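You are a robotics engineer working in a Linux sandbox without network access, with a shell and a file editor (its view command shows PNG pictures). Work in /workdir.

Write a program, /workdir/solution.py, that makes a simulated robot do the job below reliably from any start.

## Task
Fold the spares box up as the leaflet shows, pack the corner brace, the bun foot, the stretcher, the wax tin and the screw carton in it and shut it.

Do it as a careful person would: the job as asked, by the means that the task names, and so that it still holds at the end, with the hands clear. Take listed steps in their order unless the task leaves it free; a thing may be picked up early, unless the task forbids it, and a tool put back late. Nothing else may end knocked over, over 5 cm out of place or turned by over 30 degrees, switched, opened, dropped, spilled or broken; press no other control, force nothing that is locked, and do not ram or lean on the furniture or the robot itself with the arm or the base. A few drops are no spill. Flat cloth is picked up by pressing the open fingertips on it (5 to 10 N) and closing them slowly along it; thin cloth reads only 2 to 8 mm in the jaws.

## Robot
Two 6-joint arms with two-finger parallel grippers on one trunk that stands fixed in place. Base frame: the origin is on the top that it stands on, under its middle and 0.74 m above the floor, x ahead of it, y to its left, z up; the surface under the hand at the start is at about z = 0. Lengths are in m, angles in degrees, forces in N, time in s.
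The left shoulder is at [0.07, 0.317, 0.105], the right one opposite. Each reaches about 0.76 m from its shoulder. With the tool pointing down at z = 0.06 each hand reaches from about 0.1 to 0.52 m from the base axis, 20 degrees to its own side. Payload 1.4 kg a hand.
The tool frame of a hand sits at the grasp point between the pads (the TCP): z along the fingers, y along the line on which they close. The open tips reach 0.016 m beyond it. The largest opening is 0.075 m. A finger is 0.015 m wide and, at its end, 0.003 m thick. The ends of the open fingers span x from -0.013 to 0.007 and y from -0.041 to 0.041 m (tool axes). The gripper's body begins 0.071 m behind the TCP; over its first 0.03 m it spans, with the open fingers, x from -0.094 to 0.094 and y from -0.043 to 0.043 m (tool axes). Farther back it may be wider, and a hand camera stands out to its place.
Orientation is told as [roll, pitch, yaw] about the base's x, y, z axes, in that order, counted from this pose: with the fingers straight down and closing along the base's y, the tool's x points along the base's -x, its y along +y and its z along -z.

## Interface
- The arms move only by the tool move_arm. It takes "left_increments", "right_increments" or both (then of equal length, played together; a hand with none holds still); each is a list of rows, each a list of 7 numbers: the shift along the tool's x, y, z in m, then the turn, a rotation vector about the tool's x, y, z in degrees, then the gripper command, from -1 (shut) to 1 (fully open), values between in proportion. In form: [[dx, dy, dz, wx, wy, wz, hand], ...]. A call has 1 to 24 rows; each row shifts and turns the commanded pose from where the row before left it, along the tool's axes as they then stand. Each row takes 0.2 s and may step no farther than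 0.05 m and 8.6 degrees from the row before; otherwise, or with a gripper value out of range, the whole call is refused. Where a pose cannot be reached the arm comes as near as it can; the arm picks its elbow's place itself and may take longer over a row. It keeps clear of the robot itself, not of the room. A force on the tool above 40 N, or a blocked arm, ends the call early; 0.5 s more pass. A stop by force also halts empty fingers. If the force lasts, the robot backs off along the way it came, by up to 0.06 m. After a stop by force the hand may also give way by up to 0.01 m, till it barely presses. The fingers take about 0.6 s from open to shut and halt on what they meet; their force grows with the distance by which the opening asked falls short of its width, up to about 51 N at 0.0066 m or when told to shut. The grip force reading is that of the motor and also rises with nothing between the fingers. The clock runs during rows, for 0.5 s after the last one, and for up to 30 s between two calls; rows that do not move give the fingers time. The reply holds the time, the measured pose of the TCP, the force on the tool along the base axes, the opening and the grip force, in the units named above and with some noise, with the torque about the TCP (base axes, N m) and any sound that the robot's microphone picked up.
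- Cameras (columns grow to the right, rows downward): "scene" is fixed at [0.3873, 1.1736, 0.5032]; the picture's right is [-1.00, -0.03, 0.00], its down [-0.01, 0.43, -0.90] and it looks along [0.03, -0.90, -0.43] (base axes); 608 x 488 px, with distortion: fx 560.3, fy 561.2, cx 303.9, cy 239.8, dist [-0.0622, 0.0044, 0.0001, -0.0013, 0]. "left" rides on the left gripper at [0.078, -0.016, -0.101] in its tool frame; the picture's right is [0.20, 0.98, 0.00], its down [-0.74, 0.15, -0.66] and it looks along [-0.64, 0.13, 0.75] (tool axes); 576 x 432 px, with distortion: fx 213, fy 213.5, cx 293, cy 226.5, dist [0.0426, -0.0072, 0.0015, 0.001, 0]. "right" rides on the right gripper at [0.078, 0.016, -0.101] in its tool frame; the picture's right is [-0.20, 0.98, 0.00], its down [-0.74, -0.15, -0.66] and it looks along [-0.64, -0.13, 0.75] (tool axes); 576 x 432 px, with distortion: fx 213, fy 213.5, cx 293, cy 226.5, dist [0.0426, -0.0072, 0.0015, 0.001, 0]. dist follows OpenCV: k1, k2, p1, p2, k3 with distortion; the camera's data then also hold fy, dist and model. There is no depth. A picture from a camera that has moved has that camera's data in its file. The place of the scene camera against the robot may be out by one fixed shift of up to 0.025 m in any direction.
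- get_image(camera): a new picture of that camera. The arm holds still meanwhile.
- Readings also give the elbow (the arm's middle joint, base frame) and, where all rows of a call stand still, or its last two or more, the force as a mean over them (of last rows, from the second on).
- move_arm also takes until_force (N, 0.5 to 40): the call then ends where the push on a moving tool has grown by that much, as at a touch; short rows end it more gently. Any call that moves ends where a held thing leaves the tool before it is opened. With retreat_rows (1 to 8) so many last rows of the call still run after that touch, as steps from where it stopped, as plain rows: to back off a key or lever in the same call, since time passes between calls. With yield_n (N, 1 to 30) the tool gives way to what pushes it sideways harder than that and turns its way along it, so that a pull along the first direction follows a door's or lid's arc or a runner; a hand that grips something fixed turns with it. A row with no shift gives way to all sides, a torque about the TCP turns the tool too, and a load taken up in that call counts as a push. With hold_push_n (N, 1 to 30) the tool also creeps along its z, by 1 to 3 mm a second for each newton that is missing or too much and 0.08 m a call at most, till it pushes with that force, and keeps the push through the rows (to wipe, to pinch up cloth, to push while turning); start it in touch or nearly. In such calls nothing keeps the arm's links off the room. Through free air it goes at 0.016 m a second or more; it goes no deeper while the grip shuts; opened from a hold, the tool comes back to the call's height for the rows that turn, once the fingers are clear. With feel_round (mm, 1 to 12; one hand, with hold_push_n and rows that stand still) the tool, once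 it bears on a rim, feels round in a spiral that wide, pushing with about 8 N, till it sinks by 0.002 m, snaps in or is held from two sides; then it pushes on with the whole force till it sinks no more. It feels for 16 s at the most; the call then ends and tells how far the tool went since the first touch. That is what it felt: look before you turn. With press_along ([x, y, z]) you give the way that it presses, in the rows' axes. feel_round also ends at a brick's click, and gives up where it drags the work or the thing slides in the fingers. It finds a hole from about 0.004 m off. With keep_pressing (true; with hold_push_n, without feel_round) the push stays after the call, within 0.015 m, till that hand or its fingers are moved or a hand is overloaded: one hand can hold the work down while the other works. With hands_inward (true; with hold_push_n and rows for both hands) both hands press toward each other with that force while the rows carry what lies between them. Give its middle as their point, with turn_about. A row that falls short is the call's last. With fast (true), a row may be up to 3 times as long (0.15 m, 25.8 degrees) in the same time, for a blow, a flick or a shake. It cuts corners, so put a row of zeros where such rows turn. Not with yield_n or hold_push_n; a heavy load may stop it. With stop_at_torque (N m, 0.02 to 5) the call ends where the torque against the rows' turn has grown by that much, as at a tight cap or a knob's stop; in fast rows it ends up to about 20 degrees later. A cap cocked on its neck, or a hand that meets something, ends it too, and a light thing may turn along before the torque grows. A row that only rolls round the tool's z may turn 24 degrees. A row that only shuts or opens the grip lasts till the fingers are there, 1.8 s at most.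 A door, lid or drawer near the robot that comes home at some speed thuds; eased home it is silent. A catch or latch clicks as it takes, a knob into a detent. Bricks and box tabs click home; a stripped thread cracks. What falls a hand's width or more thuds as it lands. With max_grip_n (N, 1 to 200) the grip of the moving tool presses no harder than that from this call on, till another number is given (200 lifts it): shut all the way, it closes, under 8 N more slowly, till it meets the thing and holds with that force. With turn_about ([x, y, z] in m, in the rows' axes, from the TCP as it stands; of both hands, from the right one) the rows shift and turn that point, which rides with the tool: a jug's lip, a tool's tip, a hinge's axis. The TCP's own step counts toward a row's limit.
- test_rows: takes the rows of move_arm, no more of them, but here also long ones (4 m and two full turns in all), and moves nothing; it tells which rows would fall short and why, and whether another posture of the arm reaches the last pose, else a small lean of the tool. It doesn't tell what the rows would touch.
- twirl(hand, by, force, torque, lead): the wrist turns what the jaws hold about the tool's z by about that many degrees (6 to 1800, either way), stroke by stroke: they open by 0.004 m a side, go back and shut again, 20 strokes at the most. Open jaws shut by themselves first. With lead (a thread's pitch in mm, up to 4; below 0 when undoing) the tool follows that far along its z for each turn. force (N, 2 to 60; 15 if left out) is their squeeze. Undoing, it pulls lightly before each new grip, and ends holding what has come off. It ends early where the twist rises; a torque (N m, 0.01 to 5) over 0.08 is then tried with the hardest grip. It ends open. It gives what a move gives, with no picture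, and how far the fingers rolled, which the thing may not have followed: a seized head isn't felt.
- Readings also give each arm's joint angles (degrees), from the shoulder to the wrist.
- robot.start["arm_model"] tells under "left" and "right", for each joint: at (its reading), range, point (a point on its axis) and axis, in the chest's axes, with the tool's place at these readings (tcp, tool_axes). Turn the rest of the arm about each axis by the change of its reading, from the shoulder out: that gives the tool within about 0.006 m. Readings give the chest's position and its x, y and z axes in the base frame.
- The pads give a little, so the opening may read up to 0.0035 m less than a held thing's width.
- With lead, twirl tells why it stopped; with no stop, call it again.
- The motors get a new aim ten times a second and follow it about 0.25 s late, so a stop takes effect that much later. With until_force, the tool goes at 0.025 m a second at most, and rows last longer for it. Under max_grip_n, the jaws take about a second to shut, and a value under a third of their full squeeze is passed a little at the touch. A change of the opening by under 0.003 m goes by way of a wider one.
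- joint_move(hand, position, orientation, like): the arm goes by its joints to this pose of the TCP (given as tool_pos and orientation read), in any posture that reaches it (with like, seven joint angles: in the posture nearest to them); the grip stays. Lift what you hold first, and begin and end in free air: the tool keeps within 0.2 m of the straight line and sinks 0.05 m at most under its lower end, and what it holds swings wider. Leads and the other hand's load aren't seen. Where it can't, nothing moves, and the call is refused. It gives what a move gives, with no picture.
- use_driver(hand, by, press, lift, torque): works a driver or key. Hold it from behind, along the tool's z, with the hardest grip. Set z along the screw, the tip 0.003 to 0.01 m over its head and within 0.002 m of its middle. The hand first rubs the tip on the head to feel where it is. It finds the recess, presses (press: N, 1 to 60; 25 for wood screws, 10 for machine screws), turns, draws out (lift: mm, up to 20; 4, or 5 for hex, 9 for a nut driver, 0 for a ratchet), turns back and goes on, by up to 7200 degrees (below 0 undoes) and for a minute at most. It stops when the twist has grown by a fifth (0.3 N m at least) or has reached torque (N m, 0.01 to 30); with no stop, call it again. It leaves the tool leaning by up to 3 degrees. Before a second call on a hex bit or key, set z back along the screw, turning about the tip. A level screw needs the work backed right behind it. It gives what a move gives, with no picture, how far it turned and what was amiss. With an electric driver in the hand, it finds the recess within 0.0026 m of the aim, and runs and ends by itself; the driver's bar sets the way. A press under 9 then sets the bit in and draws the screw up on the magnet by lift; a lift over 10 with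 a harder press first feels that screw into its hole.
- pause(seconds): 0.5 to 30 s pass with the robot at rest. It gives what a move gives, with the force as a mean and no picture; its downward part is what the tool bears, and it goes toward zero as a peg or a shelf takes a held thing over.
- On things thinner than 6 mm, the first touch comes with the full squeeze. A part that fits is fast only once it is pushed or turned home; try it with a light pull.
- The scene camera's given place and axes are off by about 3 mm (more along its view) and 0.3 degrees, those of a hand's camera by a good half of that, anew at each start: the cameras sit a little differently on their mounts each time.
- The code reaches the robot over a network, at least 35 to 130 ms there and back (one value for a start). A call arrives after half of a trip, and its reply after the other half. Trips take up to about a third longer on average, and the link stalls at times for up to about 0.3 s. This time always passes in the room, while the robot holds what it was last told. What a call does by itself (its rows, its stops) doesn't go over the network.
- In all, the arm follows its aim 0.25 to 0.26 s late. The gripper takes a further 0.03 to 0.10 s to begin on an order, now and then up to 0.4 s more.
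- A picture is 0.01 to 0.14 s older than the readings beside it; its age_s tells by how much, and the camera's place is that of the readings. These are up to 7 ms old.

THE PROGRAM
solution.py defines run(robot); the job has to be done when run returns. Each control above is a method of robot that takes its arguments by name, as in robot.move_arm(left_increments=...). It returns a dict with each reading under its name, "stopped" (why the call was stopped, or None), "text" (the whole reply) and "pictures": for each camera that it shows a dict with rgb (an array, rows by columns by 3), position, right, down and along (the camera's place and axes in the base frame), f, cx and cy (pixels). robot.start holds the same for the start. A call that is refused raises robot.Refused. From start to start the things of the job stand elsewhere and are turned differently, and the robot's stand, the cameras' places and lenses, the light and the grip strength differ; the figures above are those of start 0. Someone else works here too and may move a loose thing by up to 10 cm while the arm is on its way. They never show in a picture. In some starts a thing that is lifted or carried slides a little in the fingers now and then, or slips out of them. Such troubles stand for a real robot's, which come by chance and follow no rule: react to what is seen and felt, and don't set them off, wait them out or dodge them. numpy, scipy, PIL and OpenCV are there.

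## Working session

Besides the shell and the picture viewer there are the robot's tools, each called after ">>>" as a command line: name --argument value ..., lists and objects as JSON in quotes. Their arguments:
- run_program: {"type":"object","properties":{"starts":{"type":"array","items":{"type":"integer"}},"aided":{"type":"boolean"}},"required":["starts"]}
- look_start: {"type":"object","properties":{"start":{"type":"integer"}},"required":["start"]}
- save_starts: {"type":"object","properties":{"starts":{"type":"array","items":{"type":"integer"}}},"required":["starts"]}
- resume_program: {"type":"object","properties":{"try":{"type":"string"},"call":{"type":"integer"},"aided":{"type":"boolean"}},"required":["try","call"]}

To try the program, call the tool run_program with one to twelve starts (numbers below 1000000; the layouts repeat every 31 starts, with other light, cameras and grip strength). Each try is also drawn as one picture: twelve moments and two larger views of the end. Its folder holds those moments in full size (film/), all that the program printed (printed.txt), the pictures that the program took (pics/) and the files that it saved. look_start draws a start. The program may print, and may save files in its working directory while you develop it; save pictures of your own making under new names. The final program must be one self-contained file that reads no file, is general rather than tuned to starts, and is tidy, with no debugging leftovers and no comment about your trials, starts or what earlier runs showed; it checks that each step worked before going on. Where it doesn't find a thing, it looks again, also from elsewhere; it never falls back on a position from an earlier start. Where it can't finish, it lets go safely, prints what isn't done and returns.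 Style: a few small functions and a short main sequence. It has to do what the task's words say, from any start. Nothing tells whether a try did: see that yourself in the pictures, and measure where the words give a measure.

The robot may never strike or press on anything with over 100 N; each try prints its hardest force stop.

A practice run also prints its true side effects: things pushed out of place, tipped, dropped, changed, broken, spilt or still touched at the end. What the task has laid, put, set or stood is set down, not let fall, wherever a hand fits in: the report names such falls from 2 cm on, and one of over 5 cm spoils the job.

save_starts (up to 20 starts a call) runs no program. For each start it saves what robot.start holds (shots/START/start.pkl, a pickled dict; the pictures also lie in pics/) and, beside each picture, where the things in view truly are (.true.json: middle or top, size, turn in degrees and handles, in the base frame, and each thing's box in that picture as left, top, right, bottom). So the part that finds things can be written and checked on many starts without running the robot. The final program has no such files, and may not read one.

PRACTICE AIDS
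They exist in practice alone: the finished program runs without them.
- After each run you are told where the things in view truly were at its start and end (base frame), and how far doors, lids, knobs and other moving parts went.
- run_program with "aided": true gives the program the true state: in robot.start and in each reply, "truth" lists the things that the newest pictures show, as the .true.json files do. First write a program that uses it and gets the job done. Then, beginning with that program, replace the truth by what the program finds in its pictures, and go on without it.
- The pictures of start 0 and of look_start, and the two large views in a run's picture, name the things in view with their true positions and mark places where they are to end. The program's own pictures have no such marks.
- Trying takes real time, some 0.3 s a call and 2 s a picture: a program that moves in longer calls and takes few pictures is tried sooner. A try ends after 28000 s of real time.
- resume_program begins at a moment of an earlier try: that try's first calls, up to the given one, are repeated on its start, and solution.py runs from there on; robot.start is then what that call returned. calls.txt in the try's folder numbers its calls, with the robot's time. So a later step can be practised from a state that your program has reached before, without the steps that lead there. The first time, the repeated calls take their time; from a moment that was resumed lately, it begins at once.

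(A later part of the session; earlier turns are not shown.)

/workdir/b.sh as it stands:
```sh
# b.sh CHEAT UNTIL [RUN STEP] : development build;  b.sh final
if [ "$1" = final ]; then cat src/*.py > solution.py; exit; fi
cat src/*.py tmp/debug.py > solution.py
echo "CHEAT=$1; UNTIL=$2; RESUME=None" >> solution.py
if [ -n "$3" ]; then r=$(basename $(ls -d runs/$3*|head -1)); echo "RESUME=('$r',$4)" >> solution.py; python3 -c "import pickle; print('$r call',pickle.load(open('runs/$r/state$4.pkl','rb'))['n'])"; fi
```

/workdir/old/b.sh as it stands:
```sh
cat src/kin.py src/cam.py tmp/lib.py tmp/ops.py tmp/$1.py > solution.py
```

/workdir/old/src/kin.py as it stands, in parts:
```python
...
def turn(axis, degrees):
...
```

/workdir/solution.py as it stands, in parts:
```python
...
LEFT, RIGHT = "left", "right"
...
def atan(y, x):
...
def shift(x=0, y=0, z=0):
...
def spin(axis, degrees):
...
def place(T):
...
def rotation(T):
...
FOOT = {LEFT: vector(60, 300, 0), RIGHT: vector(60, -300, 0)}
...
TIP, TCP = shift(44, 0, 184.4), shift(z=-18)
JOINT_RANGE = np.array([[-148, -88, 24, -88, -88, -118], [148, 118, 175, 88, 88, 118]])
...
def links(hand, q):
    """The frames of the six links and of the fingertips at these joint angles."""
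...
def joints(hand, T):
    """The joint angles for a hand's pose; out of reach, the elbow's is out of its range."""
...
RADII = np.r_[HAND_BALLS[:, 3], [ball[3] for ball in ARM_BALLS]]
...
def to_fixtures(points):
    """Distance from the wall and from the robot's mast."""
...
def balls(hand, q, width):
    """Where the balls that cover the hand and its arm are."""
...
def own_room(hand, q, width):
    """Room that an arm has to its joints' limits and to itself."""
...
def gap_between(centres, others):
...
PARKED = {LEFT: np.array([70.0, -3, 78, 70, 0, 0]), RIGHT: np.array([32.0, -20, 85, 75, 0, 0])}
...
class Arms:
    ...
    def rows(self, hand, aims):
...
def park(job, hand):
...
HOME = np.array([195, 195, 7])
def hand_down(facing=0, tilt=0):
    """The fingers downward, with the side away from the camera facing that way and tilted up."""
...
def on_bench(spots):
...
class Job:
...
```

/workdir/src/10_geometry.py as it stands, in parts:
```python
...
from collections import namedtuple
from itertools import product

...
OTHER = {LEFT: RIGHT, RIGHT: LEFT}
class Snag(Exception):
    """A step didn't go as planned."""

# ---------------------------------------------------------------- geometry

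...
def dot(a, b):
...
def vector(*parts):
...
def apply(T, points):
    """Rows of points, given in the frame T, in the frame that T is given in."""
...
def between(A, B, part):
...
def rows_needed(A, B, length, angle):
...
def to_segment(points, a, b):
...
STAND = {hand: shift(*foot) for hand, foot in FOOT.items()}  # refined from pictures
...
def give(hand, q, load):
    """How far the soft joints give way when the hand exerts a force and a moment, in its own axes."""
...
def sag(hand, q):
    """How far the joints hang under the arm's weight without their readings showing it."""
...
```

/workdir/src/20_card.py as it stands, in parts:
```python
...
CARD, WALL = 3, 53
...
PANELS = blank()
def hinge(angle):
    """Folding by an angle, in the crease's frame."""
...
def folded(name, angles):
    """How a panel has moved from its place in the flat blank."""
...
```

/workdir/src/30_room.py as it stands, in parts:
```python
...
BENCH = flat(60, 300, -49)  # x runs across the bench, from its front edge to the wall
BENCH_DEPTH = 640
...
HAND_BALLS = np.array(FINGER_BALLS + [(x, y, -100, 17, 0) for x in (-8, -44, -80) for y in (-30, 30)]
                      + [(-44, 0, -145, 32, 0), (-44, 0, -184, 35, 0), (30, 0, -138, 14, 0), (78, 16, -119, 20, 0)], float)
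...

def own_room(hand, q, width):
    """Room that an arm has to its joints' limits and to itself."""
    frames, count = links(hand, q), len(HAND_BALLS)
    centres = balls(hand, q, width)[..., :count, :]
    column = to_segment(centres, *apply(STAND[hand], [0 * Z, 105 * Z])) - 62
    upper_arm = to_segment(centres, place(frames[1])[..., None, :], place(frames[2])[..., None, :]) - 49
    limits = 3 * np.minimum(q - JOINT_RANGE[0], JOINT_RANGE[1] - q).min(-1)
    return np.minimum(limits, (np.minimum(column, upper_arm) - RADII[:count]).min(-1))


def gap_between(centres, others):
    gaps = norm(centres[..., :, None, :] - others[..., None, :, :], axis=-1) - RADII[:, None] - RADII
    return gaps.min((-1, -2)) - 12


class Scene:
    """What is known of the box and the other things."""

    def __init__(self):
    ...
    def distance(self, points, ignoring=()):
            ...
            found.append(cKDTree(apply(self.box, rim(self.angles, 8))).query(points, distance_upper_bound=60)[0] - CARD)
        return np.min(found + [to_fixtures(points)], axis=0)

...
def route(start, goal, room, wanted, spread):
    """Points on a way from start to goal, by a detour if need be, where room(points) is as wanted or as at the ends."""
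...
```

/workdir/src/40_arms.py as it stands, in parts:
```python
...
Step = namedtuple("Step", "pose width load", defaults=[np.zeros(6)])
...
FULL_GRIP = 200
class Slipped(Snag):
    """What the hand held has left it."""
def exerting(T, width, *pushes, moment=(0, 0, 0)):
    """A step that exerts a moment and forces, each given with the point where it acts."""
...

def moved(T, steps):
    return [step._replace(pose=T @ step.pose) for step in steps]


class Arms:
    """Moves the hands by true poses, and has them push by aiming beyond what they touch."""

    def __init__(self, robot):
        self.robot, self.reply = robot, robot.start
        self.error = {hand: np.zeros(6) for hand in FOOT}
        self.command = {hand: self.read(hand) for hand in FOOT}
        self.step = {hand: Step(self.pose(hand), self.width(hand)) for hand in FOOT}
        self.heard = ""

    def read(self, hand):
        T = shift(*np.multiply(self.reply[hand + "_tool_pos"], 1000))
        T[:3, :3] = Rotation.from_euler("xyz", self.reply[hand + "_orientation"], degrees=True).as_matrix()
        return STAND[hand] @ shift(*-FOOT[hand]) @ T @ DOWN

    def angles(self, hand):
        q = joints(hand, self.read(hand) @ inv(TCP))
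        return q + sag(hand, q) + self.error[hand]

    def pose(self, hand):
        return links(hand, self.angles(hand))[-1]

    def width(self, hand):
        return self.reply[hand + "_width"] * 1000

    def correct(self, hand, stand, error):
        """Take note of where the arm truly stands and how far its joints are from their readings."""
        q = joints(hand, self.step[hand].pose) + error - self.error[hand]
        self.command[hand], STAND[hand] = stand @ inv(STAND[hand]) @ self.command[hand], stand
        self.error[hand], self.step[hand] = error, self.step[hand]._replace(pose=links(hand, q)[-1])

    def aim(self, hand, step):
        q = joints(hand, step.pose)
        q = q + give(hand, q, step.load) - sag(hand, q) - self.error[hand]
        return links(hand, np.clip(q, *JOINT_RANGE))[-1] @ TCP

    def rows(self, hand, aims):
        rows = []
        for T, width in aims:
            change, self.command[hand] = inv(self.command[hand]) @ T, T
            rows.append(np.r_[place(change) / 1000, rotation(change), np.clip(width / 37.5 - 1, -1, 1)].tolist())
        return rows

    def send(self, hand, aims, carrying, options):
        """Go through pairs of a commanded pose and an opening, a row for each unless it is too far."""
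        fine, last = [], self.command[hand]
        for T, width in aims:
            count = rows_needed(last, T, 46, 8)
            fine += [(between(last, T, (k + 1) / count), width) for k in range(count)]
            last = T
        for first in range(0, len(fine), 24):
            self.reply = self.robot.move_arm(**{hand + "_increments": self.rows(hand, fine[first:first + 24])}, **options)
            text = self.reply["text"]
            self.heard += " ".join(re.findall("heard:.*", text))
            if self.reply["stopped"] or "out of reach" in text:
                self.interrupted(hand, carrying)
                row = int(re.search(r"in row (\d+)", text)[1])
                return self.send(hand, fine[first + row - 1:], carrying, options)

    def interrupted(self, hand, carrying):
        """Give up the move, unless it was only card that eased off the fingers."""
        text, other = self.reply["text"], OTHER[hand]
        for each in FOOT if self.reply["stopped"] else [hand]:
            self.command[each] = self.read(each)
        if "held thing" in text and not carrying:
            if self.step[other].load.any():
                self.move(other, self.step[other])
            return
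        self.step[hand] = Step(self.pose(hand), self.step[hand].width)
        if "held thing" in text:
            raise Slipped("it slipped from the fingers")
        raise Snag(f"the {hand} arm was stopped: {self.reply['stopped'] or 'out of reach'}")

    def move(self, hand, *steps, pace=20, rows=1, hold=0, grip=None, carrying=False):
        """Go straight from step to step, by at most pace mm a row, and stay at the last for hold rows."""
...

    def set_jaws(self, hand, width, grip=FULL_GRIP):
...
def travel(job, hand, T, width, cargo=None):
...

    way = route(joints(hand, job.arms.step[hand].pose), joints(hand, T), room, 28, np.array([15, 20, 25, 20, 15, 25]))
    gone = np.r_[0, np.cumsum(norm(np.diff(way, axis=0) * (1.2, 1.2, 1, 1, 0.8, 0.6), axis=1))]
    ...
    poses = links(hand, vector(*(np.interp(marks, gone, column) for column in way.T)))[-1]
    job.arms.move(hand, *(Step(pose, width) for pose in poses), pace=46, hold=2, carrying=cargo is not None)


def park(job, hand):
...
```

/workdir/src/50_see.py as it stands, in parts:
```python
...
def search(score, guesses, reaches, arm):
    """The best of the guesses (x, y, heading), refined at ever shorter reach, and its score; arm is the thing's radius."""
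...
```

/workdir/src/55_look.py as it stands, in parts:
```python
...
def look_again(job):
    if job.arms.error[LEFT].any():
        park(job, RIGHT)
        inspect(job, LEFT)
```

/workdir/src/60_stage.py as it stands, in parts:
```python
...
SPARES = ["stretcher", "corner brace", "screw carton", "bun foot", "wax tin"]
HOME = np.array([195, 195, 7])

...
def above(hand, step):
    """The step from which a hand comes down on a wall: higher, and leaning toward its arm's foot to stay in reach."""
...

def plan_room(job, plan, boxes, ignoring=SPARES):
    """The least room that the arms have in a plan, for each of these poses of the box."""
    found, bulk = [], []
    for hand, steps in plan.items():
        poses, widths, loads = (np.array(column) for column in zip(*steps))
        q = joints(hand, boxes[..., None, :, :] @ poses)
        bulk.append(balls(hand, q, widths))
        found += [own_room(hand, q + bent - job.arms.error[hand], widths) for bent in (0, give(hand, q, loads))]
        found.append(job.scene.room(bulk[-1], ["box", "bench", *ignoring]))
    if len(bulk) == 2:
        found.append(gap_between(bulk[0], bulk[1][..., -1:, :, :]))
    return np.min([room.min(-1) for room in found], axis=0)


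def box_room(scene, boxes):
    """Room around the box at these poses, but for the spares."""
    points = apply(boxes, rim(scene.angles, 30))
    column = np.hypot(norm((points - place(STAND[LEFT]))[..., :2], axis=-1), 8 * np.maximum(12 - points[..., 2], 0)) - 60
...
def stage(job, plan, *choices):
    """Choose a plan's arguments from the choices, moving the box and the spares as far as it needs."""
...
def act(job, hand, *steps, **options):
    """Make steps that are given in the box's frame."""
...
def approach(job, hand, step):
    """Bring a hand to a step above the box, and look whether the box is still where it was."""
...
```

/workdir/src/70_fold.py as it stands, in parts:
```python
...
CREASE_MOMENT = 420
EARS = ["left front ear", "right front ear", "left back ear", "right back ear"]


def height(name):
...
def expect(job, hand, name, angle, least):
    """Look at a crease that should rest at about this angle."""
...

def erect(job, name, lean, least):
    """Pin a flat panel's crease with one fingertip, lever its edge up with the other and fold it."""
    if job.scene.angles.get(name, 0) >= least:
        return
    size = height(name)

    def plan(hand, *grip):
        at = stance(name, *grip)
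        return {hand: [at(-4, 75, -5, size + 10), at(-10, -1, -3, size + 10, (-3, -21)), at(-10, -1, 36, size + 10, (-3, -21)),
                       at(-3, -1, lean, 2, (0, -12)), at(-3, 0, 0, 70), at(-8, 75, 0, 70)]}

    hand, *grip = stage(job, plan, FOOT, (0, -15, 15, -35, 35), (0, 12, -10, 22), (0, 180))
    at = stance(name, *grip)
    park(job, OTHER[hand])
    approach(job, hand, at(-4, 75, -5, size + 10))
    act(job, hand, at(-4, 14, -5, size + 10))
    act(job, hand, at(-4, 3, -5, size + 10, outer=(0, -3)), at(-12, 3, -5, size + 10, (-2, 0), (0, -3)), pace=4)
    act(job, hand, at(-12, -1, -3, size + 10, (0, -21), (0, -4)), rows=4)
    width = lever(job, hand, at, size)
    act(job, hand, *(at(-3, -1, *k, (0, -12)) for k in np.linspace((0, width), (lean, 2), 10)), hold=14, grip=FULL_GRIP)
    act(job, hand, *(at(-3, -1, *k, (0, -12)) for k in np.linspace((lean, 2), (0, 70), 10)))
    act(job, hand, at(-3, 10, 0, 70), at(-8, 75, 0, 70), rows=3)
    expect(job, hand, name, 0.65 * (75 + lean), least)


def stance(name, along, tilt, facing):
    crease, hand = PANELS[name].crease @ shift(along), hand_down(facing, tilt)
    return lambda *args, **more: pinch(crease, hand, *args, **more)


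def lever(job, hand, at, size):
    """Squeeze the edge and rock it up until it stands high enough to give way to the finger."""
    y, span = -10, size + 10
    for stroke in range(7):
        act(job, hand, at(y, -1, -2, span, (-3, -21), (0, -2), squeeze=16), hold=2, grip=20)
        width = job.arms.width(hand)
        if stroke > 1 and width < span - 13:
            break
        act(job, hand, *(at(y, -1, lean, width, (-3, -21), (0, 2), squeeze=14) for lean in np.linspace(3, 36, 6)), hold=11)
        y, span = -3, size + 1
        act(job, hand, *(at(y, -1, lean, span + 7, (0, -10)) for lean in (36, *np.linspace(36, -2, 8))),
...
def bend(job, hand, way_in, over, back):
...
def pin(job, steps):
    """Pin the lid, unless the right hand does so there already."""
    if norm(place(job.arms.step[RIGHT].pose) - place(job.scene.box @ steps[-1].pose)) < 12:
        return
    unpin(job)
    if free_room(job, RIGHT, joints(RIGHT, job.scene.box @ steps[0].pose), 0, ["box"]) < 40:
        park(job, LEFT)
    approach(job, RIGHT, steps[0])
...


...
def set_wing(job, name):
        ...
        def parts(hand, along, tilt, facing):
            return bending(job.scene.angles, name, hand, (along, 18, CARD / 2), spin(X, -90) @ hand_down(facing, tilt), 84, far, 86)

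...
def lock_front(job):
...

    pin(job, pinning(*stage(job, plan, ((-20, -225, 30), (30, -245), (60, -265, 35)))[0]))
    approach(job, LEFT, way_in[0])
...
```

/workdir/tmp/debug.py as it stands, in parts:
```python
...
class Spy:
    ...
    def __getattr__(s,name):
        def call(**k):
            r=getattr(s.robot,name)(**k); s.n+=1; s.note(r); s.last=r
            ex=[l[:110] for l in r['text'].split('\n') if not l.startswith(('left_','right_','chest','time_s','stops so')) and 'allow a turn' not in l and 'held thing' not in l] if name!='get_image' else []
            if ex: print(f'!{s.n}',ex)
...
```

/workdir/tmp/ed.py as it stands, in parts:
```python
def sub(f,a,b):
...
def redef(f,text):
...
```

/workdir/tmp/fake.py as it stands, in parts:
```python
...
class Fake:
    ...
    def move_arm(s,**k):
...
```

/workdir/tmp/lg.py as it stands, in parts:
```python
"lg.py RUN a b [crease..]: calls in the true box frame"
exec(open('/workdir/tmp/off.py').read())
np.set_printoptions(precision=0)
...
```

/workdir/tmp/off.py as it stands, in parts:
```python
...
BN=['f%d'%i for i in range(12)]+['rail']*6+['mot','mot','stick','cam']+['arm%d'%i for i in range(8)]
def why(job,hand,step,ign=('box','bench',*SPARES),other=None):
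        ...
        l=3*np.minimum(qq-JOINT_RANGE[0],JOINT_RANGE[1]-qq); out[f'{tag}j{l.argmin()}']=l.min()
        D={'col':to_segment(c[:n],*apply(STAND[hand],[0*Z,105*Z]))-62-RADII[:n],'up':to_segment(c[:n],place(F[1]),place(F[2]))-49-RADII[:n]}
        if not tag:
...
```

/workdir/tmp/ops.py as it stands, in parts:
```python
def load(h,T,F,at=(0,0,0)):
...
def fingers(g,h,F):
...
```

```bash
cd /workdir && cat src/*.py > solution.py && cat >> solution.py <<'E'


import pickle
def run(robot):
    job=Job(robot); a=job.arms
    for h in FOOT: park(job,h)
    R=np.random.default_rng(0); B=on_bench(HOME); out=[]
    def poses(h,lo,hi,n=3000,F=B):
        p=place(F@shift(*R.uniform(lo,hi,(n,3)).T)); o=p-FOOT[h]
        T=shift(*p.T)@spin(Z,atan(o[:,1],o[:,0]))@spin(X,R.uniform(-25,25,n))@hand_down(0,R.uniform(-10,75,n))@spin(Z,R.uniform(-110,110,n))
        q=joints(h,T); ok=(np.minimum(q-JOINT_RANGE[0],JOINT_RANGE[1]-q).min(-1)>4); return T[ok],q[ok]
    def test(kind,tg):
        k={}
        for h in FOOT:
            last=a.command[h]; rows=[]
            for t in np.linspace(0,1,9)[1:]:
                T=links(h,PARKED[h]+(tg[h]-PARKED[h])*t)[-1]@TCP; c=inv(last)@T; last=T; rows.append([*(place(c)/1000),*rotation(c),-1])
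            k[h+'_increments']=rows
        try: out.append((kind,tg,robot.test_rows(**k)['text']))
        except robot.Refused as e: pass
    _,ql=poses(LEFT,(-130,-200,0),(130,150,120)); _,qr=poses(RIGHT,(-100,-300,-40),(130,50,200)); ql=ql[own_room(LEFT,ql,0)>25]; qr=qr[(to_fixtures(balls(RIGHT,qr,0))-RADII).min(-1)>50]; n=min(len(ql),len(qr))
    g=gap_between(balls(LEFT,ql[:n],0),balls(RIGHT,qr[:n],0))
    for i in np.where((g>-25)&(g<45))[0][:450]: test('arms',{LEFT:ql[i],RIGHT:qr[i]})
    _,q=poses(RIGHT,(20,-200,-50),(220,220,150),6000,shift()); g=(to_fixtures(balls(RIGHT,q,0))-RADII).min(-1); ok=(own_room(RIGHT,q,0)>25)&(gap_between(balls(RIGHT,q,0),balls(LEFT,PARKED[LEFT],0))>50)
    for i in np.where((g>-20)&(g<45)&ok)[0][:250]: test('mast',{LEFT:PARKED[LEFT],RIGHT:q[i]})
    _,q=poses(LEFT,(100,100,-60),(330,500,120),8000,shift()); g=own_room(LEFT,q,0)
    for i in np.where((g>-25)&(g<11))[0][:200]: test('own',{LEFT:q[i],RIGHT:PARKED[RIGHT]})
    pickle.dump(out,open('probe.pkl','wb')); print(len(out))
E
```

```text
(no output)
```

>>> run_program --starts '[0]' --aided true

```text
start 0: the program ran to its end; ended at 49 s after 902 calls; force stops 0; side effects: none; picture: runs/076_start0/film.png
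truly, at the start (base frame, m): spares box middle [0.322, 0.347, 0.002], turned 147.0 degrees; corner brace middle [0.435, 0.632, 0.016], turned -178.0 degrees; spares box inside top [0.321, 0.346, 0.003], turned 147.0 degrees; bun foot middle [0.523, 0.565, 0.014], turned -6.0 degrees; stretcher middle [0.657, 0.497, 0.011], turned -155.0 degrees; wax tin middle [0.284, -0.018, 0.011], turned -149.0 degrees; screw carton middle [0.14, -0.204, 0.013], turned -78.0 degrees; spares box right front ear middle [0.275, 0.509, 0.002], turned to -0.0 degrees (shut 90.0, open 0.0); spares box right side middle [0.215, 0.417, 0.002], turned to 0.0 degrees (shut 90.0, open 0.0); spares box right back ear middle [0.156, 0.325, 0.002], turned to 0.0 degrees (shut 90.0, open 0.0); tape measure middle [0.198, -0.071, 0.019], turned -49.0 degrees; spares box front wall middle [0.382, 0.439, 0.002], turned to -0.0 degrees (shut 90.0, open 0.0); spares box wall top middle [0.397, 0.463, 0.002], turned to -0.0 degrees (shut 90.0, open 0.0); spares box inner wall middle [0.413, 0.487, 0.002], turned to -0.0 degrees (shut 90.0, open 0.0); spares box back wall middle [0.262, 0.255, 0.002], turned to -0.0 degrees (shut 90.0, open 0.0); spares box right lid wing middle [0.105, 0.229, 0.002], turned to 0.0 degrees (shut 90.0, open 0.0)
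truly, at the end (base frame, m): spares box middle [0.322, 0.347, 0.002], turned 147.0 degrees; corner brace middle [0.435, 0.632, 0.016], turned -178.0 degrees; spares box inside top [0.321, 0.346, 0.003], turned 147.0 degrees; bun foot middle [0.523, 0.565, 0.014], turned -6.0 degrees; stretcher middle [0.657, 0.497, 0.011], turned -155.0 degrees; wax tin middle [0.284, -0.018, 0.011], turned -149.0 degrees; screw carton middle [0.14, -0.204, 0.013], turned -78.0 degrees; tape measure middle [0.198, -0.071, 0.019], turned -49.0 degrees; spares box right front ear middle [0.275, 0.509, 0.002], turned to -0.0 degrees (shut 90.0, open 0.0); spares box right side middle [0.215, 0.417, 0.002], turned to 0.0 degrees (shut 90.0, open 0.0); spares box wall top middle [0.397, 0.463, 0.002], turned to -0.0 degrees (shut 90.0, open 0.0); spares box inner wall middle [0.413, 0.487, 0.002], turned to -0.0 degrees (shut 90.0, open 0.0); spares box front wall middle [0.382, 0.439, 0.002], turned to -0.0 degrees (shut 90.0, open 0.0); spares box right back ear middle [0.156, 0.325, 0.002], turned to 0.0 degrees (shut 90.0, open 0.0); spares box left lid wing middle [0.3, 0.101, 0.002], turned to 0.0 degrees (shut 90.0, open 0.0); spares box lid flap middle [0.15, 0.084, 0.002], turned to 0.0 degrees (shut 90.0, open 0.0)
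truly, parts that move: spares box right front ear turns from 90 (shut) to 0 (open) degrees: -0 at the start, -0 to -0 on the way, -0 at the end; spares box right side turns from 90 (shut) to 0 (open) degrees: 0 at the start, 0 to 0 on the way, 0 at the end; spares box right back ear turns from 90 (shut) to 0 (open) degrees: 0 at the start, 0 to 0 on the way, 0 at the end; spares box front wall turns from 90 (shut) to 0 (open) degrees: -0 at the start, -0 to -0 on the way, -0 at the end; spares box wall top turns from 90 (shut) to 0 (open) degrees: -0 at the start, -0 to -0 on the way, -0 at the end; spares box inner wall turns from 90 (shut) to 0 (open) degrees: -0 at the start, -0 to -0 on the way, -0 at the end; spares box back wall turns from 90 (shut) to 0 (open) degrees: -0 at the start, -0 to -0 on the way, -0 at the end; spares box right lid wing turns from 90 (shut) to 0 (open) degrees: 0 at the start, 0 to 0 on the way, 0 at the end
900
```

```bash
cd /workdir && python3 - <<'E'
import pickle,re,collections
o=pickle.load(open('runs/076_start0/probe.pkl','rb'))
C=collections.Counter((k,re.sub(r'[\d.]+','#',' '.join(l for l in t.split('\n') if not l.startswith(('left_','right_','chest','time'))))[:230]) for k,_,t in o)
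for k,v in C.most_common(14): print(v,k)
E
```

```text
365 ('arms', 'every row is in reach')
223 ('mast', 'every row is in reach')
92 ('own', 'every row is in reach')
47 ('arms', 'left hand would fall short: row # (row #: the arm would meet the other arm; short by # m and # degrees; another posture of the arm reaches the last pose) right hand would fall short: row # (row #: the arm would meet the other arm;')
30 ('own', "left hand would fall short: row # (row #: the arm would meet the robot's body; short by # m and # degrees; no clear posture reaches the last pose from here; it does with the tool turned by [-#, #, -#] degrees about the base axes)")
23 ('arms', 'left hand would fall short: row # (row #: the arm would meet the other arm; short by # m and # degrees; another posture of the arm reaches the last pose)')
14 ('own', "left hand would fall short: row # (row #: the arm would meet the robot's body; short by # m and # degrees; no clear posture reaches the last pose from here; it does with the tool turned by [-#, #, #] degrees about the base axes)")
14 ('own', "left hand would fall short: row # (row #: the arm would meet the robot's body; short by # m and # degrees; no clear posture reaches the last pose from here; it does with the tool turned by [#, #, -#] degrees about the base axes)")
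11 ('own', "left hand would fall short: row # (row #: the arm would meet the robot's body; short by # m and # degrees; no clear posture reaches the last pose from here; it does with the tool turned by [#, #, #] degrees about the base axes)")
8 ('mast', "right hand would fall short: row # (row #: the arm would meet the robot's body; short by # m and # degrees; no clear posture reaches the last pose from here; it does with the tool turned by [-#, #, #] degrees about the base axes)")
7 ('own', "left hand would fall short: row #, # (row #: the arm would meet the robot's body; short by # m and # degrees; no clear posture reaches the last pose from here; it does with the tool turned by [-#, #, -#] degrees about the base axe")
7 ('own', "left hand would fall short: row # (row #: the arm would meet the robot's body; short by # m and # degrees; no clear posture reaches the last pose from here; it does with the tool turned by [-#, -#, -#] degrees about the base axes)")
6 ('arms', 'right hand would fall short: row # (row #: the arm would meet the other arm; short by # m and # degrees; another posture of the arm reaches the last pose)')
6 ('mast', "right hand would fall short: row # (row #: the arm would meet the robot's body; short by # m and # degrees; no clear posture reaches the last pose from here; it does with the tool turned by [#, #, #] degrees about the base axes)")
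```

```bash
cd /workdir && cat > tmp/c1.py <<'E'
exec(open('/workdir/tmp/off.py').read())
import collections
o=pickle.load(open('runs/076_start0/probe.pkl','rb')); G=lambda i:re.sub(r'^f\d+','f',BN[i]); D=collections.defaultdict(lambda:([],[]))
for k,tg,t in o:
    hit='short' in t
    if hit and not re.search(r'row [\d, ]*8',t): continue
    l,r=balls(LEFT,tg[LEFT],0),balls(RIGHT,tg[RIGHT],0)
    if k=='arms': g=norm(l[:,None]-r,axis=-1)-RADII[:,None]-RADII-12; i,j=np.unravel_index(g.argmin(),g.shape); key=tuple(sorted([G(i),G(j)]))
    if k=='mast': g=to_fixtures(r)-RADII; key=G(g.argmin()),r[g.argmin(),2]<70
    if k=='own':
        F=links(LEFT,tg[LEFT]); g=np.array([to_segment(l[:22],FOOT[LEFT],FOOT[LEFT]+105*Z)-62,to_segment(l[:22],place(F[1]),place(F[2]))-49])-RADII[:22]; i,j=np.unravel_index(g.argmin(),g.shape); key=G(j),'cu'[i]
    D[k,key][hit].append(round(g.min()))
for k,(a,b) in sorted(D.items()):
    if b or len(a)>15: print(*k,len(a),'free',sorted(a)[:4],len(b),'hit',sorted(b)[-4:])
E
python3 tmp/c1.py | sed "s/np.//; s/'//g"
```

```text
arms (arm0, arm1) 2 free [-14, 19] 4 hit [-13, -11, 0, 14]
arms (arm0, arm2) 1 free [10] 1 hit [-21]
arms (arm0, arm5) 1 free [36] 4 hit [-9, 3, 15, 26]
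arms (arm0, arm6) 3 free [9, 40, 44] 1 hit [-1]
arms (arm0, arm7) 2 free [23, 40] 1 hit [35]
arms (arm0, cam) 17 free [-9, -5, 4, 6] 4 hit [-13, -9, 2, 11]
arms (arm0, f) 10 free [-14, 5, 14, 15] 7 hit [-18, -16, -7, 7]
arms (arm0, mot) 1 free [17] 3 hit [-5, -4, -2]
arms (arm0, rail) 10 free [-12, -5, -4, 0] 10 hit [-5, -1, 9, 11]
arms (arm1, arm1) 1 free [31] 1 hit [-13]
arms (arm1, cam) 0 free [] 2 hit [-15, 8]
arms (arm1, rail) 5 free [19, 30, 31, 37] 4 hit [-22, -13, -7, 2]
arms (arm2, rail) 3 free [-1, 10, 27] 3 hit [-24, -19, -13]
arms (arm6, rail) 6 free [-14, 18, 19, 23] 2 hit [-8, 14]
arms (arm7, cam) 8 free [1, 11, 26, 32] 1 hit [-9]
arms (arm7, rail) 10 free [3, 4, 6, 11] 3 hit [-15, -8, 20]
arms (cam, f) 52 free [-16, -16, -14, -12] 2 hit [-13, 3]
arms (cam, mot) 4 free [-22, -18, 8, 40] 1 hit [-20]
arms (cam, rail) 57 free [-24, -21, -19, -15] 3 hit [-21, -20, 1]
arms (f, mot) 13 free [-25, -11, -9, -5] 3 hit [-21, -17, -8]
arms (f, rail) 68 free [-25, -25, -24, -24] 8 hit [-5, 9, 11, 11]
arms (f, stick) 2 free [-21, 5] 1 hit [0]
arms (mot, rail) 8 free [-16, -4, 4, 8] 2 hit [-16, -11]
arms (mot, stick) 0 free [] 1 hit [-15]
arms (rail, rail) 49 free [-24, -19, -18, -18] 4 hit [-22, -14, -11, -11]
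mast (arm1, False_) 14 free [-18, -16, 4, 15] 3 hit [-19, -1, 12]
mast (arm3, False_) 5 free [-16, -2, 14, 22] 2 hit [31, 36]
mast (arm5, False_) 17 free [-17, -16, -15, -8] 1 hit [40]
mast (cam, False_) 58 free [-9, -9, -4, -3] 5 hit [-18, -14, -13, -1]
mast (cam, True_) 21 free [-11, -7, 1, 2] 7 hit [-3, -1, 10, 44]
mast (f, True_) 5 free [11, 12, 30, 31] 2 hit [-14, 9]
mast (mot, True_) 0 free [] 1 hit [-16]
mast (rail, False_) 62 free [-18, -15, -12, -12] 5 hit [-9, -5, 0, 6]
mast (rail, True_) 11 free [-2, 1, 7, 8] 1 hit [0]
own (cam, c) 24 free [-15, -13, -11, -10] 29 hit [-6, -2, 0, 2]
own (cam, u) 31 free [-13, -13, -12, -11] 29 hit [-3, -3, 5, 5]
own (f, c) 0 free [] 1 hit [-17]
own (f, u) 0 free [] 1 hit [-15]
own (mot, u) 8 free [0, 0, 1, 2] 7 hit [-11, -11, -9, -6]
own (rail, c) 6 free [-7, -6, -1, -1] 11 hit [-6, -5, -2, 5]
own (rail, u) 19 free [-7, -6, -5, -4] 20 hit [-8, -6, 2, 2]
own (stick, c) 2 free [-17, 6] 5 hit [-16, -14, -14, -8]
own (stick, u) 2 free [3, 11] 5 hit [-20, -17, -7, -5]
```

```bash
cd /workdir && python3 - <<'E'
exec(open('tmp/ed.py').read())
import re
sub('geometry','from itertools','from contextlib import suppress\nfrom itertools')
redef('room','''def own_room(hand, q, width):
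    """Room that an arm has to its joints' limits, to itself and to the mast, at these readings of its joints."""
    centres, count = as_read(hand, balls(hand, q, width)), len(HAND_BALLS)
    shoulder, elbow = (as_read(hand, place(T)[..., None, :]) for T in links(hand, q)[1:3])
    itself = np.minimum(to_segment(centres, FOOT[hand], FOOT[hand] + 105 * Z) - 65, to_segment(centres, shoulder, elbow) - 52)
    limits = 3 * np.minimum(q - JOINT_RANGE[0], JOINT_RANGE[1] - q)
    return np.min([limits.min(-1), (itself - RADII)[..., :count].min(-1), (to_mast(centres) - RADII).min(-1) - 6], axis=0)


def as_read(hand, points):
    """Where the robot, which keeps its parts apart by its readings, believes points of an arm to be."""
    return apply(shift(*FOOT[hand]) @ inv(STAND[hand]), points)


def gap_between(centres, others):
    radii = RADII + 5 + 10 * (np.arange(len(RADII)) >= len(HAND_BALLS))
    return (norm(centres[..., :, None, :] - others[..., None, :, :], axis=-1) - radii[:, None] - radii).min((-1, -2))
''')
s=open('src/30_room.py').read()
s=re.sub(r'def to_fixtures.*?axis=0\)\n','''def to_mast(points):
    return np.minimum(to_segment(points, 0 * Z, 50 * Z) - 50, to_segment(points, 50 * Z, vector(-50, 0, 500)) - 28)
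''',s,flags=re.S,count=1).replace('[to_fixtures(points)]','[to_mast(points), BENCH_DEPTH - (points - place(BENCH)) @ BENCH[:3, 0]]')
open('src/30_room.py','w').write(s)
s=open('src/40_arms.py').read()
a=s.index('    def aim('); b=s.index('    def move(')
s=s[:a]+'''    def aim(self, hand, step):
        q = joints(hand, step.pose)
        bent = give(hand, q, step.load)
        q = q + bent * min(bearable(hand, q, bent), 1) - sag(hand, q) - self.error[hand]
        return links(hand, np.clip(q, *JOINT_RANGE))[-1] @ TCP

    def send(self, hand, aims, carrying, options):
        """Go through pairs of a commanded pose and an opening, a row for each unless it is too far."""
        while aims:
            poses, rows, goals = [self.command[hand]], [], []
            while len(rows) < 24 and sum(goals) < len(aims):
                T, width = aims[sum(goals)]
                count = rows_needed(poses[-1], T, 46, 8)
                poses.append(between(poses[-1], T, 1 / count))
                change = inv(poses[-2]) @ poses[-1]
                rows.append(np.r_[place(change) / 1000, rotation(change), np.clip(width / 37.5 - 1, -1, 1)].tolist())
                goals.append(count == 1)
            self.reply = self.robot.move_arm(**{hand + "_increments": rows}, **options)
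            self.heard += " ".join(re.findall("heard:.*", self.reply["text"]))
            early = re.search(r"(?:out of reach|stopped in).*?row (\\d+)", self.reply["text"])
            done = min(int(early[1]), len(rows)) if early else len(rows)
            self.command[hand], aims = poses[done], aims[max(sum(goals[:done]), 1):]
            if early or self.reply["stopped"]:
                self.interrupted(hand, carrying)

    def interrupted(self, hand, carrying):
        """Give up the move, unless it was only card that eased off the fingers."""
        why, other = self.reply["stopped"] or "out of reach", OTHER[hand]
        for each in FOOT if self.reply["stopped"] else [hand]:
            if self.reply["stopped"] or not self.step[hand].load.any():
                self.command[each] = between(self.read(each), self.command[each], 0.07)
            self.rests[each] = 0
        if "held thing" in why and not carrying:
            if self.step[other].load.any():
                self.move(other, self.step[other])
            return
        self.step[hand] = Step(self.pose(hand), self.step[hand].width)
        if "held thing" in why:
            raise Slipped("it slipped from the fingers")
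        raise Snag(f"the {hand} arm fell short ({why.split(';')[0]})")

    def settle(self, hand):
        """With the hand at rest in free air, its reading tells where a stop has left the commanded pose."""
        self.rests[hand] += 1
        self.command[hand] = between(self.command[hand], self.read(hand), 1 / self.rests[hand])

'''+s[b:]
s=s.replace('        self.heard = ""\n','        self.rests, self.heard = dict.fromkeys(FOOT, 0), ""\n')
s=s.replace('carrying=cargo is not None)\n','carrying=cargo is not None)\n    job.arms.settle(hand)\n')
open('src/40_arms.py','w').write(s)
redef('arms','''def moved(T, steps):
    return [step._replace(pose=T @ step.pose) for step in steps]


def bearable(hand, q, bent):
    """How many times as far the joints could give way before the robot takes its arm to be blocked."""
    behind = norm(place(links(hand, q + bent)[-1]) - place(links(hand, q)[-1]), axis=-1)
    return 1 / np.maximum(behind / 106, np.abs(bent).max(-1) / 14 + 0.01)


def free_room(job, hand, q, width, ignoring=()):
    """Room around an arm at these joint angles, with the other one where it is."""
    arms, other = job.arms, OTHER[hand]
    centres, read = balls(hand, q, width), q - arms.error[hand]
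    aimed = balls(other, joints(other, arms.command[other] @ inv(TCP)), arms.width(other))
    return np.min([own_room(hand, read, width), job.scene.room(centres, ignoring),
                   gap_between(centres, balls(other, arms.angles(other), arms.width(other))) + 5,
                   gap_between(as_read(hand, balls(hand, read, width)), as_read(other, aimed))], axis=0)


def let_go(job):
    """Ease off both hands, open them a little and lift them clear."""
    arms = job.arms
    for hand in FOOT:
        with suppress(Snag):
            arms.move(hand, Step(arms.pose(hand), arms.step[hand].width), rows=5)
    for hand in FOOT:
        T = arms.pose(hand)
        if T[2, 3] < 70:
            with suppress(Snag):
                width = arms.set_jaws(hand, min(75, arms.width(hand) + 20))
                ups = np.r_[shift(z=80 - T[2, 3]) @ T @ spin(Y, -np.arange(0, 30, 5)), T @ shift(z=[-60, -25])]
                room = free_room(job, hand, joints(hand, ups), width, ["box"])
                arms.move(hand, Step(ups[np.argmax(np.minimum(room, 5))], width), pace=8)
''')
redef('stage','''def plan_room(job, plan, boxes, ignoring=SPARES):
    """The least room that the arms have in a plan, for each of these poses of the box."""
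    found, bulk, aimed = [], [], []
    for hand, steps in plan.items():
        poses, widths, loads = (np.array(column) for column in zip(*steps))
        q = joints(hand, boxes[..., None, :, :] @ poses)
        bent = give(hand, q, loads)
        share = bearable(hand, q, bent)
        read = q + bent * np.minimum(share, 1)[..., None] - job.arms.error[hand]
        bulk.append(balls(hand, q, widths))
        aimed.append(as_read(hand, balls(hand, read, widths)))
        found += [own_room(hand, q - job.arms.error[hand], widths), own_room(hand, read, widths), 35 * share - 20,
                  job.scene.room(bulk[-1], ["box", "bench", *ignoring])]
    if len(bulk) == 2:
        found += [gap_between(moving, still[..., -1:, :, :]) + spare for (moving, still), spare in ((bulk, 5), (aimed, 0))]
    return np.min([room.min(-1) for room in found], axis=0)
''')
redef('fold','''def erect(job, name, lean, least):
    """Pin a flat panel's crease with one fingertip, lever its edge up with the other and fold it."""
    now, size = job.scene.angles.get(name, 0), height(name)
    if now >= least:
        return
    lean += 5 * (now > 45)

    def plan(hand, *grip):
        at = stance(name, *grip)
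        return {hand: [at(-4, 75, -5, size + 10), at(-10, -1, -3, size + 10, (-3, -21)), at(-10, -1, 36, size + 10, (-3, -21)),
                       at(-3, -1, lean, 0, (0, -12)), at(-3, 0, 0, 70), at(-8, 75, 0, 70)]}

    hand, *grip = stage(job, plan, FOOT, (0, -15, 15, -35, 35), (0, 12, -10, 22), (0, 180))
    at = stance(name, *grip)
    park(job, OTHER[hand])
    approach(job, hand, at(-4, 75, -5, size + 10))
    act(job, hand, at(-4, 14, -5, size + 10))
    act(job, hand, at(-4, 3, -5, size + 10, outer=(0, -3)), at(-12, 3, -5, size + 10, (-2, 0), (0, -3)), pace=4)
    act(job, hand, at(-12, -1, -3, size + 10, (0, -21), (0, -4)), rows=4)
    width = lever(job, hand, at, size) if now < 40 else size
    act(job, hand, *(at(-3, -1, *k, (0, -12)) for k in np.linspace((0, width), (lean, 0), 10)), hold=14, grip=FULL_GRIP)
    job.arms.set_jaws(hand, 12)
    act(job, hand, *(at(-3, -1, *k, (0, -12)) for k in np.linspace((lean, 16), (0, 70), 10)))
    act(job, hand, at(-3, 10, 0, 70), at(-8, 75, 0, 70), rows=3)
    expect(job, hand, name, 0.65 * (70 + lean), least)


def bending(angles, name, hand, point, grip, start, far, rest, force):
    """Steps that grip a standing panel at a point of its crease's frame and bend it: the way in, over and back.

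    The force, exerted at the crease, keeps the box from turning along.
    """
    crease = folded(PANELS[name].parent, angles) @ PANELS[name].crease
    now = angles.get(name, 0)

    def at(angle, width=0, ahead=0, effort=0):
        T = crease @ hinge(angle) @ shift(*point) @ spin(X, ahead) @ grip
        return exerting(T, width, (effort * force, place(crease)), moment=effort * CREASE_MOMENT * crease[:3, 0])

    first, last = at(now, 60, max(start - now, 0)), at(rest, 40)
    over = [at(a, effort=min((a - now) / 25, 1)) for a in np.arange(far, max(start, now), -7)[::-1]]
    back = [at(a, effort=(a - rest) / (far - rest)) for a in np.linspace(far, rest, 9)]
    return [above(hand, first), first], over, [*back, last, above(hand, last)]


def pinning(x, y, facing, tilt):
    """Steps of the right hand that pin the flat lid to the bench, with the fingers apart so that it can't turn."""
    T = shift(x, y) @ hand_down(facing, tilt)
    return [Step(shift(z=70) @ T, 70), Step(shift(z=12) @ T, 70), Step(T, 70), exerting(T, 70, (-22 * Z, place(T)))]


def unpin(job):
    if job.arms.step[RIGHT].load.any():
        T = job.arms.pose(RIGHT)
        job.arms.move(RIGHT, Step(T, 70), Step(shift(z=22) @ T, 70), rows=5)


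def turn_ear(job, name, far, least):
    """Turn an ear inward, with the right hand pinning the lid."""
    now, side = job.scene.angles.get(name, 0), PANELS[name].parent
    if now >= least:
        return
    erect(job, side, 44, 62)
    corner = place(PANELS[name].crease) * (0.8, 1, 0)
    up = np.sign(corner[0] * corner[1])

    def parts(pin_at, start, tilt, facing):
        arm = corner - (*pin_at[:2], 0)
        return bending({**job.scene.angles, side: 88}, name, LEFT, (4 * up, 44, CARD / 2), spin(Y, 90 * up) @ hand_down(facing, tilt),
                       start, far + 4 * (now > 45), 90, up * CREASE_MOMENT * np.cross(arm, Z) / dot(arm, arm))

    def plan(pin_at, *grip):
        way_in, over, back = parts(pin_at, *grip)
        return {LEFT: [*way_in, *over[::-5], back[-1]], RIGHT: pinning(*pin_at)}

    pin_at, *grip = stage(job, plan, PINS, (0, 25), (0, -12, 12), (90, -90))
    pin(job, pinning(*pin_at))
    bend(job, LEFT, *parts(pin_at, *grip))
    expect(job, LEFT, name, 0.62 * (far - 15), least)
''')
sub('fold','''"right back ear"]
''','''"right back ear"]
PINS = [(30, -245, 125, 25), (30, -245, 100, 25), (50, -262, 135, 35), (50, -262, 100, 35), (-10, -230, 140, 25)]
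''')
sub('fold','((-20, -225, 30), (30, -245), (60, -265, 35))','PINS')
sub('fold','''    if norm(place(job.arms.step[RIGHT].pose) - place(job.scene.box @ steps[-1].pose)) < 12:''','''    if job.arms.step[RIGHT].load.any() and rows_needed(job.arms.step[RIGHT].pose, job.scene.box @ steps[-1].pose, 12, 5) == 1:''')
sub('fold','''    unpin(job)
    if free_room(job, RIGHT, joints(RIGHT, job.scene.box @ steps[0].pose), 0, ["box"]) < 40:
        park(job, LEFT)''','''    if free_room(job, RIGHT, joints(RIGHT, job.scene.box @ steps[0].pose), 70, ["box"]) < 40:
        park(job, LEFT)''')
sub('fold','84, far, 86)','84, far, 86, -6 * Z)')
# a pinning hand lets go before it travels
s=open('src/70_fold.py').read(); s=re.sub(r'def unpin.*?\n\n\n','',s,flags=re.S,count=1).replace('    unpin(job)\n','    park(job, RIGHT)\n'); open('src/70_fold.py','w').write(s)
sub('pack','    unpin(job)\n','')
sub('arms','''    way = route(joints(hand, job''','''    if job.arms.step[hand].load.any():
        here = Step(job.arms.pose(hand), job.arms.step[hand].width)
        job.arms.move(hand, here, *moved(shift(z=22), [here]), rows=5)
    way = route(joints(hand, job''')
sub('main','36, 68)','44, 66)')
for f in('off','fake'):
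    sub(f,"-62-RADII","-65-RADII"); sub(f,"-49-RADII[:n]}","-52-RADII[:n],'mast':to_mast(as_read(hand,c))-RADII-6}")
sub('debug',"and 'held thing' not in l]","and 'held thing' not in l and not l.startswith('stopped')]")
sub('debug',"l[:110]","l.replace(' hand out of reach, approached as far as the arm can','')[:110]")
E
cat tmp/plan.py
```

```text
survey=None
exec(open('/workdir/tmp/fake.py').read())
class Eyes:
    def __init__(s,r): s.mount={LEFT:shift(78,-16,-119),RIGHT:shift(78,16,-119)}; s.views=[]
    def picture(s,*a): pass
def survey(job):
    for h in FOOT: park(job,h)
STEPS[0]=('find',survey)
def check_box(job,h): pass
def look_again(job): pass
def check_spare(job,h,n): job.arms.robot.held=SOLIDS[n].size[1]/1000
def find_spare(job,n,h): job.arms.robot.held=.002; look_at(job,h,place(job.scene.places[n]),230)
def inspect(job,h,*n): look_at(job,h,place(job.scene.box@folded(n[0],job.scene.angles)@PANELS[n[0]].crease) if n else place(job.scene.box))
def wrap(n,f):
    g=globals()[n]
    def w(*a,**k): r=g(*a,**k); print(f(r,*a),end=' '); return r
    globals()[n]=w
wrap('carry_box',lambda r,j,s:f'CARRY{s}')
wrap('pick_up',lambda r,j,n,h,g:f'{n.split()[-1][:3]}:{h[0]}' +(f'(skew{g.skew} lean{g.lean})' if g.skew or g.lean else ''))
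if '-v' in sys.argv: wrap('stage',lambda r,*a:r)
for s in eval(sys.argv[1]):
    t=time.time(); job=Job(Fake(s)); job.scene=true_scene(s); print(s,spot_of(job.scene.box),end=' ')
    try:
        for k,st in enumerate(STEPS):
            if st[1] is pack and st[2] not in job.scene.places: continue
            print(f'|{k}',end=' ' ); st[1](job,*st[2:])
    except Snag as e: print('  *** FAIL',st[0],e,end='')
    print(f' [{job.arms.robot.calls}c {job.arms.robot.rows*.2:.0f}s cpu{time.time()-t:.0f}]',flush=True)
```

```bash
cd /workdir && export OMP_NUM_THREADS=1; python3 tmp/plan.py '[0,5]' -v > tmp/o1 & python3 tmp/plan.py '[7,1,3]' > tmp/o2; wait; cat tmp/o1 tmp/o2 | sed "s/, /,/g; s/'//g"
```

```text
0 [136. 229.  16.] |0 |1 (left,-15,0,180) |2 tin:r CARRY[195. 195.   7.] |3 (left,35,12,0) |4 ((30,-245,125,25),25,0,-90) |5 ((30,-245,125,25),0,0,90) |6 ((30,-245,125,25),0,-12,-90) |7 CARRY[208. 212.   5.] ((30,-245,125,25),25,12,90) |8 (left,35,12,0) ((30,-245,125,25),) |9 (left,0,0,180) (left,-25,-10,180) |10 (right,0,12,180) (left,0,0,0) |11 CARRY[212. 220.  16.] (right,-15,12,0) (right,0,12,0) |12 str:l |13 bra:l(skew0 lean12) |14 car:r(skew0 lean12) car:l |15 foo:l |16 tin:r |17 (-90,0)  [359c 734s cpu87]
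5 [161. 206. -11.] |0 |1 (left,0,0,180) |2 car:l CARRY[195. 195.   7.] |3 (left,35,12,0) |4 ((30,-245,125,25),25,0,-90) |5 ((30,-245,125,25),0,0,90) |6 ((30,-245,125,25),0,-12,-90) |7 CARRY[208. 212.   5.] ((30,-245,125,25),25,12,90) |8 (left,35,12,0) ((30,-245,125,25),) |9 (left,0,0,180) (left,-25,-10,180) |10 (right,0,12,180) (left,0,0,0) |11 CARRY[212. 220.  16.] (right,-15,12,0) (right,0,12,0) |12 str:l |13 bra:l(skew0 lean12) |14 car:r(skew0 lean-12) |15 foo:l |16 tin:r |17 (-90,0)  [342c 711s cpu77]
7 [190. 115.   6.] |0 |1 |2 bra:l foo:l CARRY[195. 195.   7.] |3 |4 |5 |6 |7 CARRY[206. 212.   6.] |8 |9 |10 |11 CARRY[212. 220.  16.] |12 str:l |13 bra:l |14 car:r(skew0 lean-12) |15 foo:l |16 tin:r |17  [361c 735s cpu92]
1 [123. 182.  17.] |0 |1 |2 str:l car:r CARRY[195. 195.   7.] |3 |4 |5 |6 |7 CARRY[206. 212.   6.] |8 |9 |10 |11 CARRY[212. 220.  16.] |12 str:l |13 bra:l(skew0 lean12) |14 car:r |15 foo:l |16 tin:r tin:l |17  [371c 747s cpu95]
3 [155. 151.  -9.] |0 |1 |2 CARRY[195. 195.   7.] |3 |4 |5 |6 |7 CARRY[206. 212.   6.] |8 foo:l |9 |10 |11 CARRY[212. 220.  16.] |12 str:l(skew0 lean12) |13 bra:l |14 car:r car:l |15 foo:l |16 tin:r |17  [353c 718s cpu90]
```

```bash
cd /workdir && python3 - <<'E'
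exec(open('tmp/ed.py').read())
sub('stage','[195, 195, 7]','[207, 212, 7]')
E
sh b.sh 1 None
```

```text
(no output)
```

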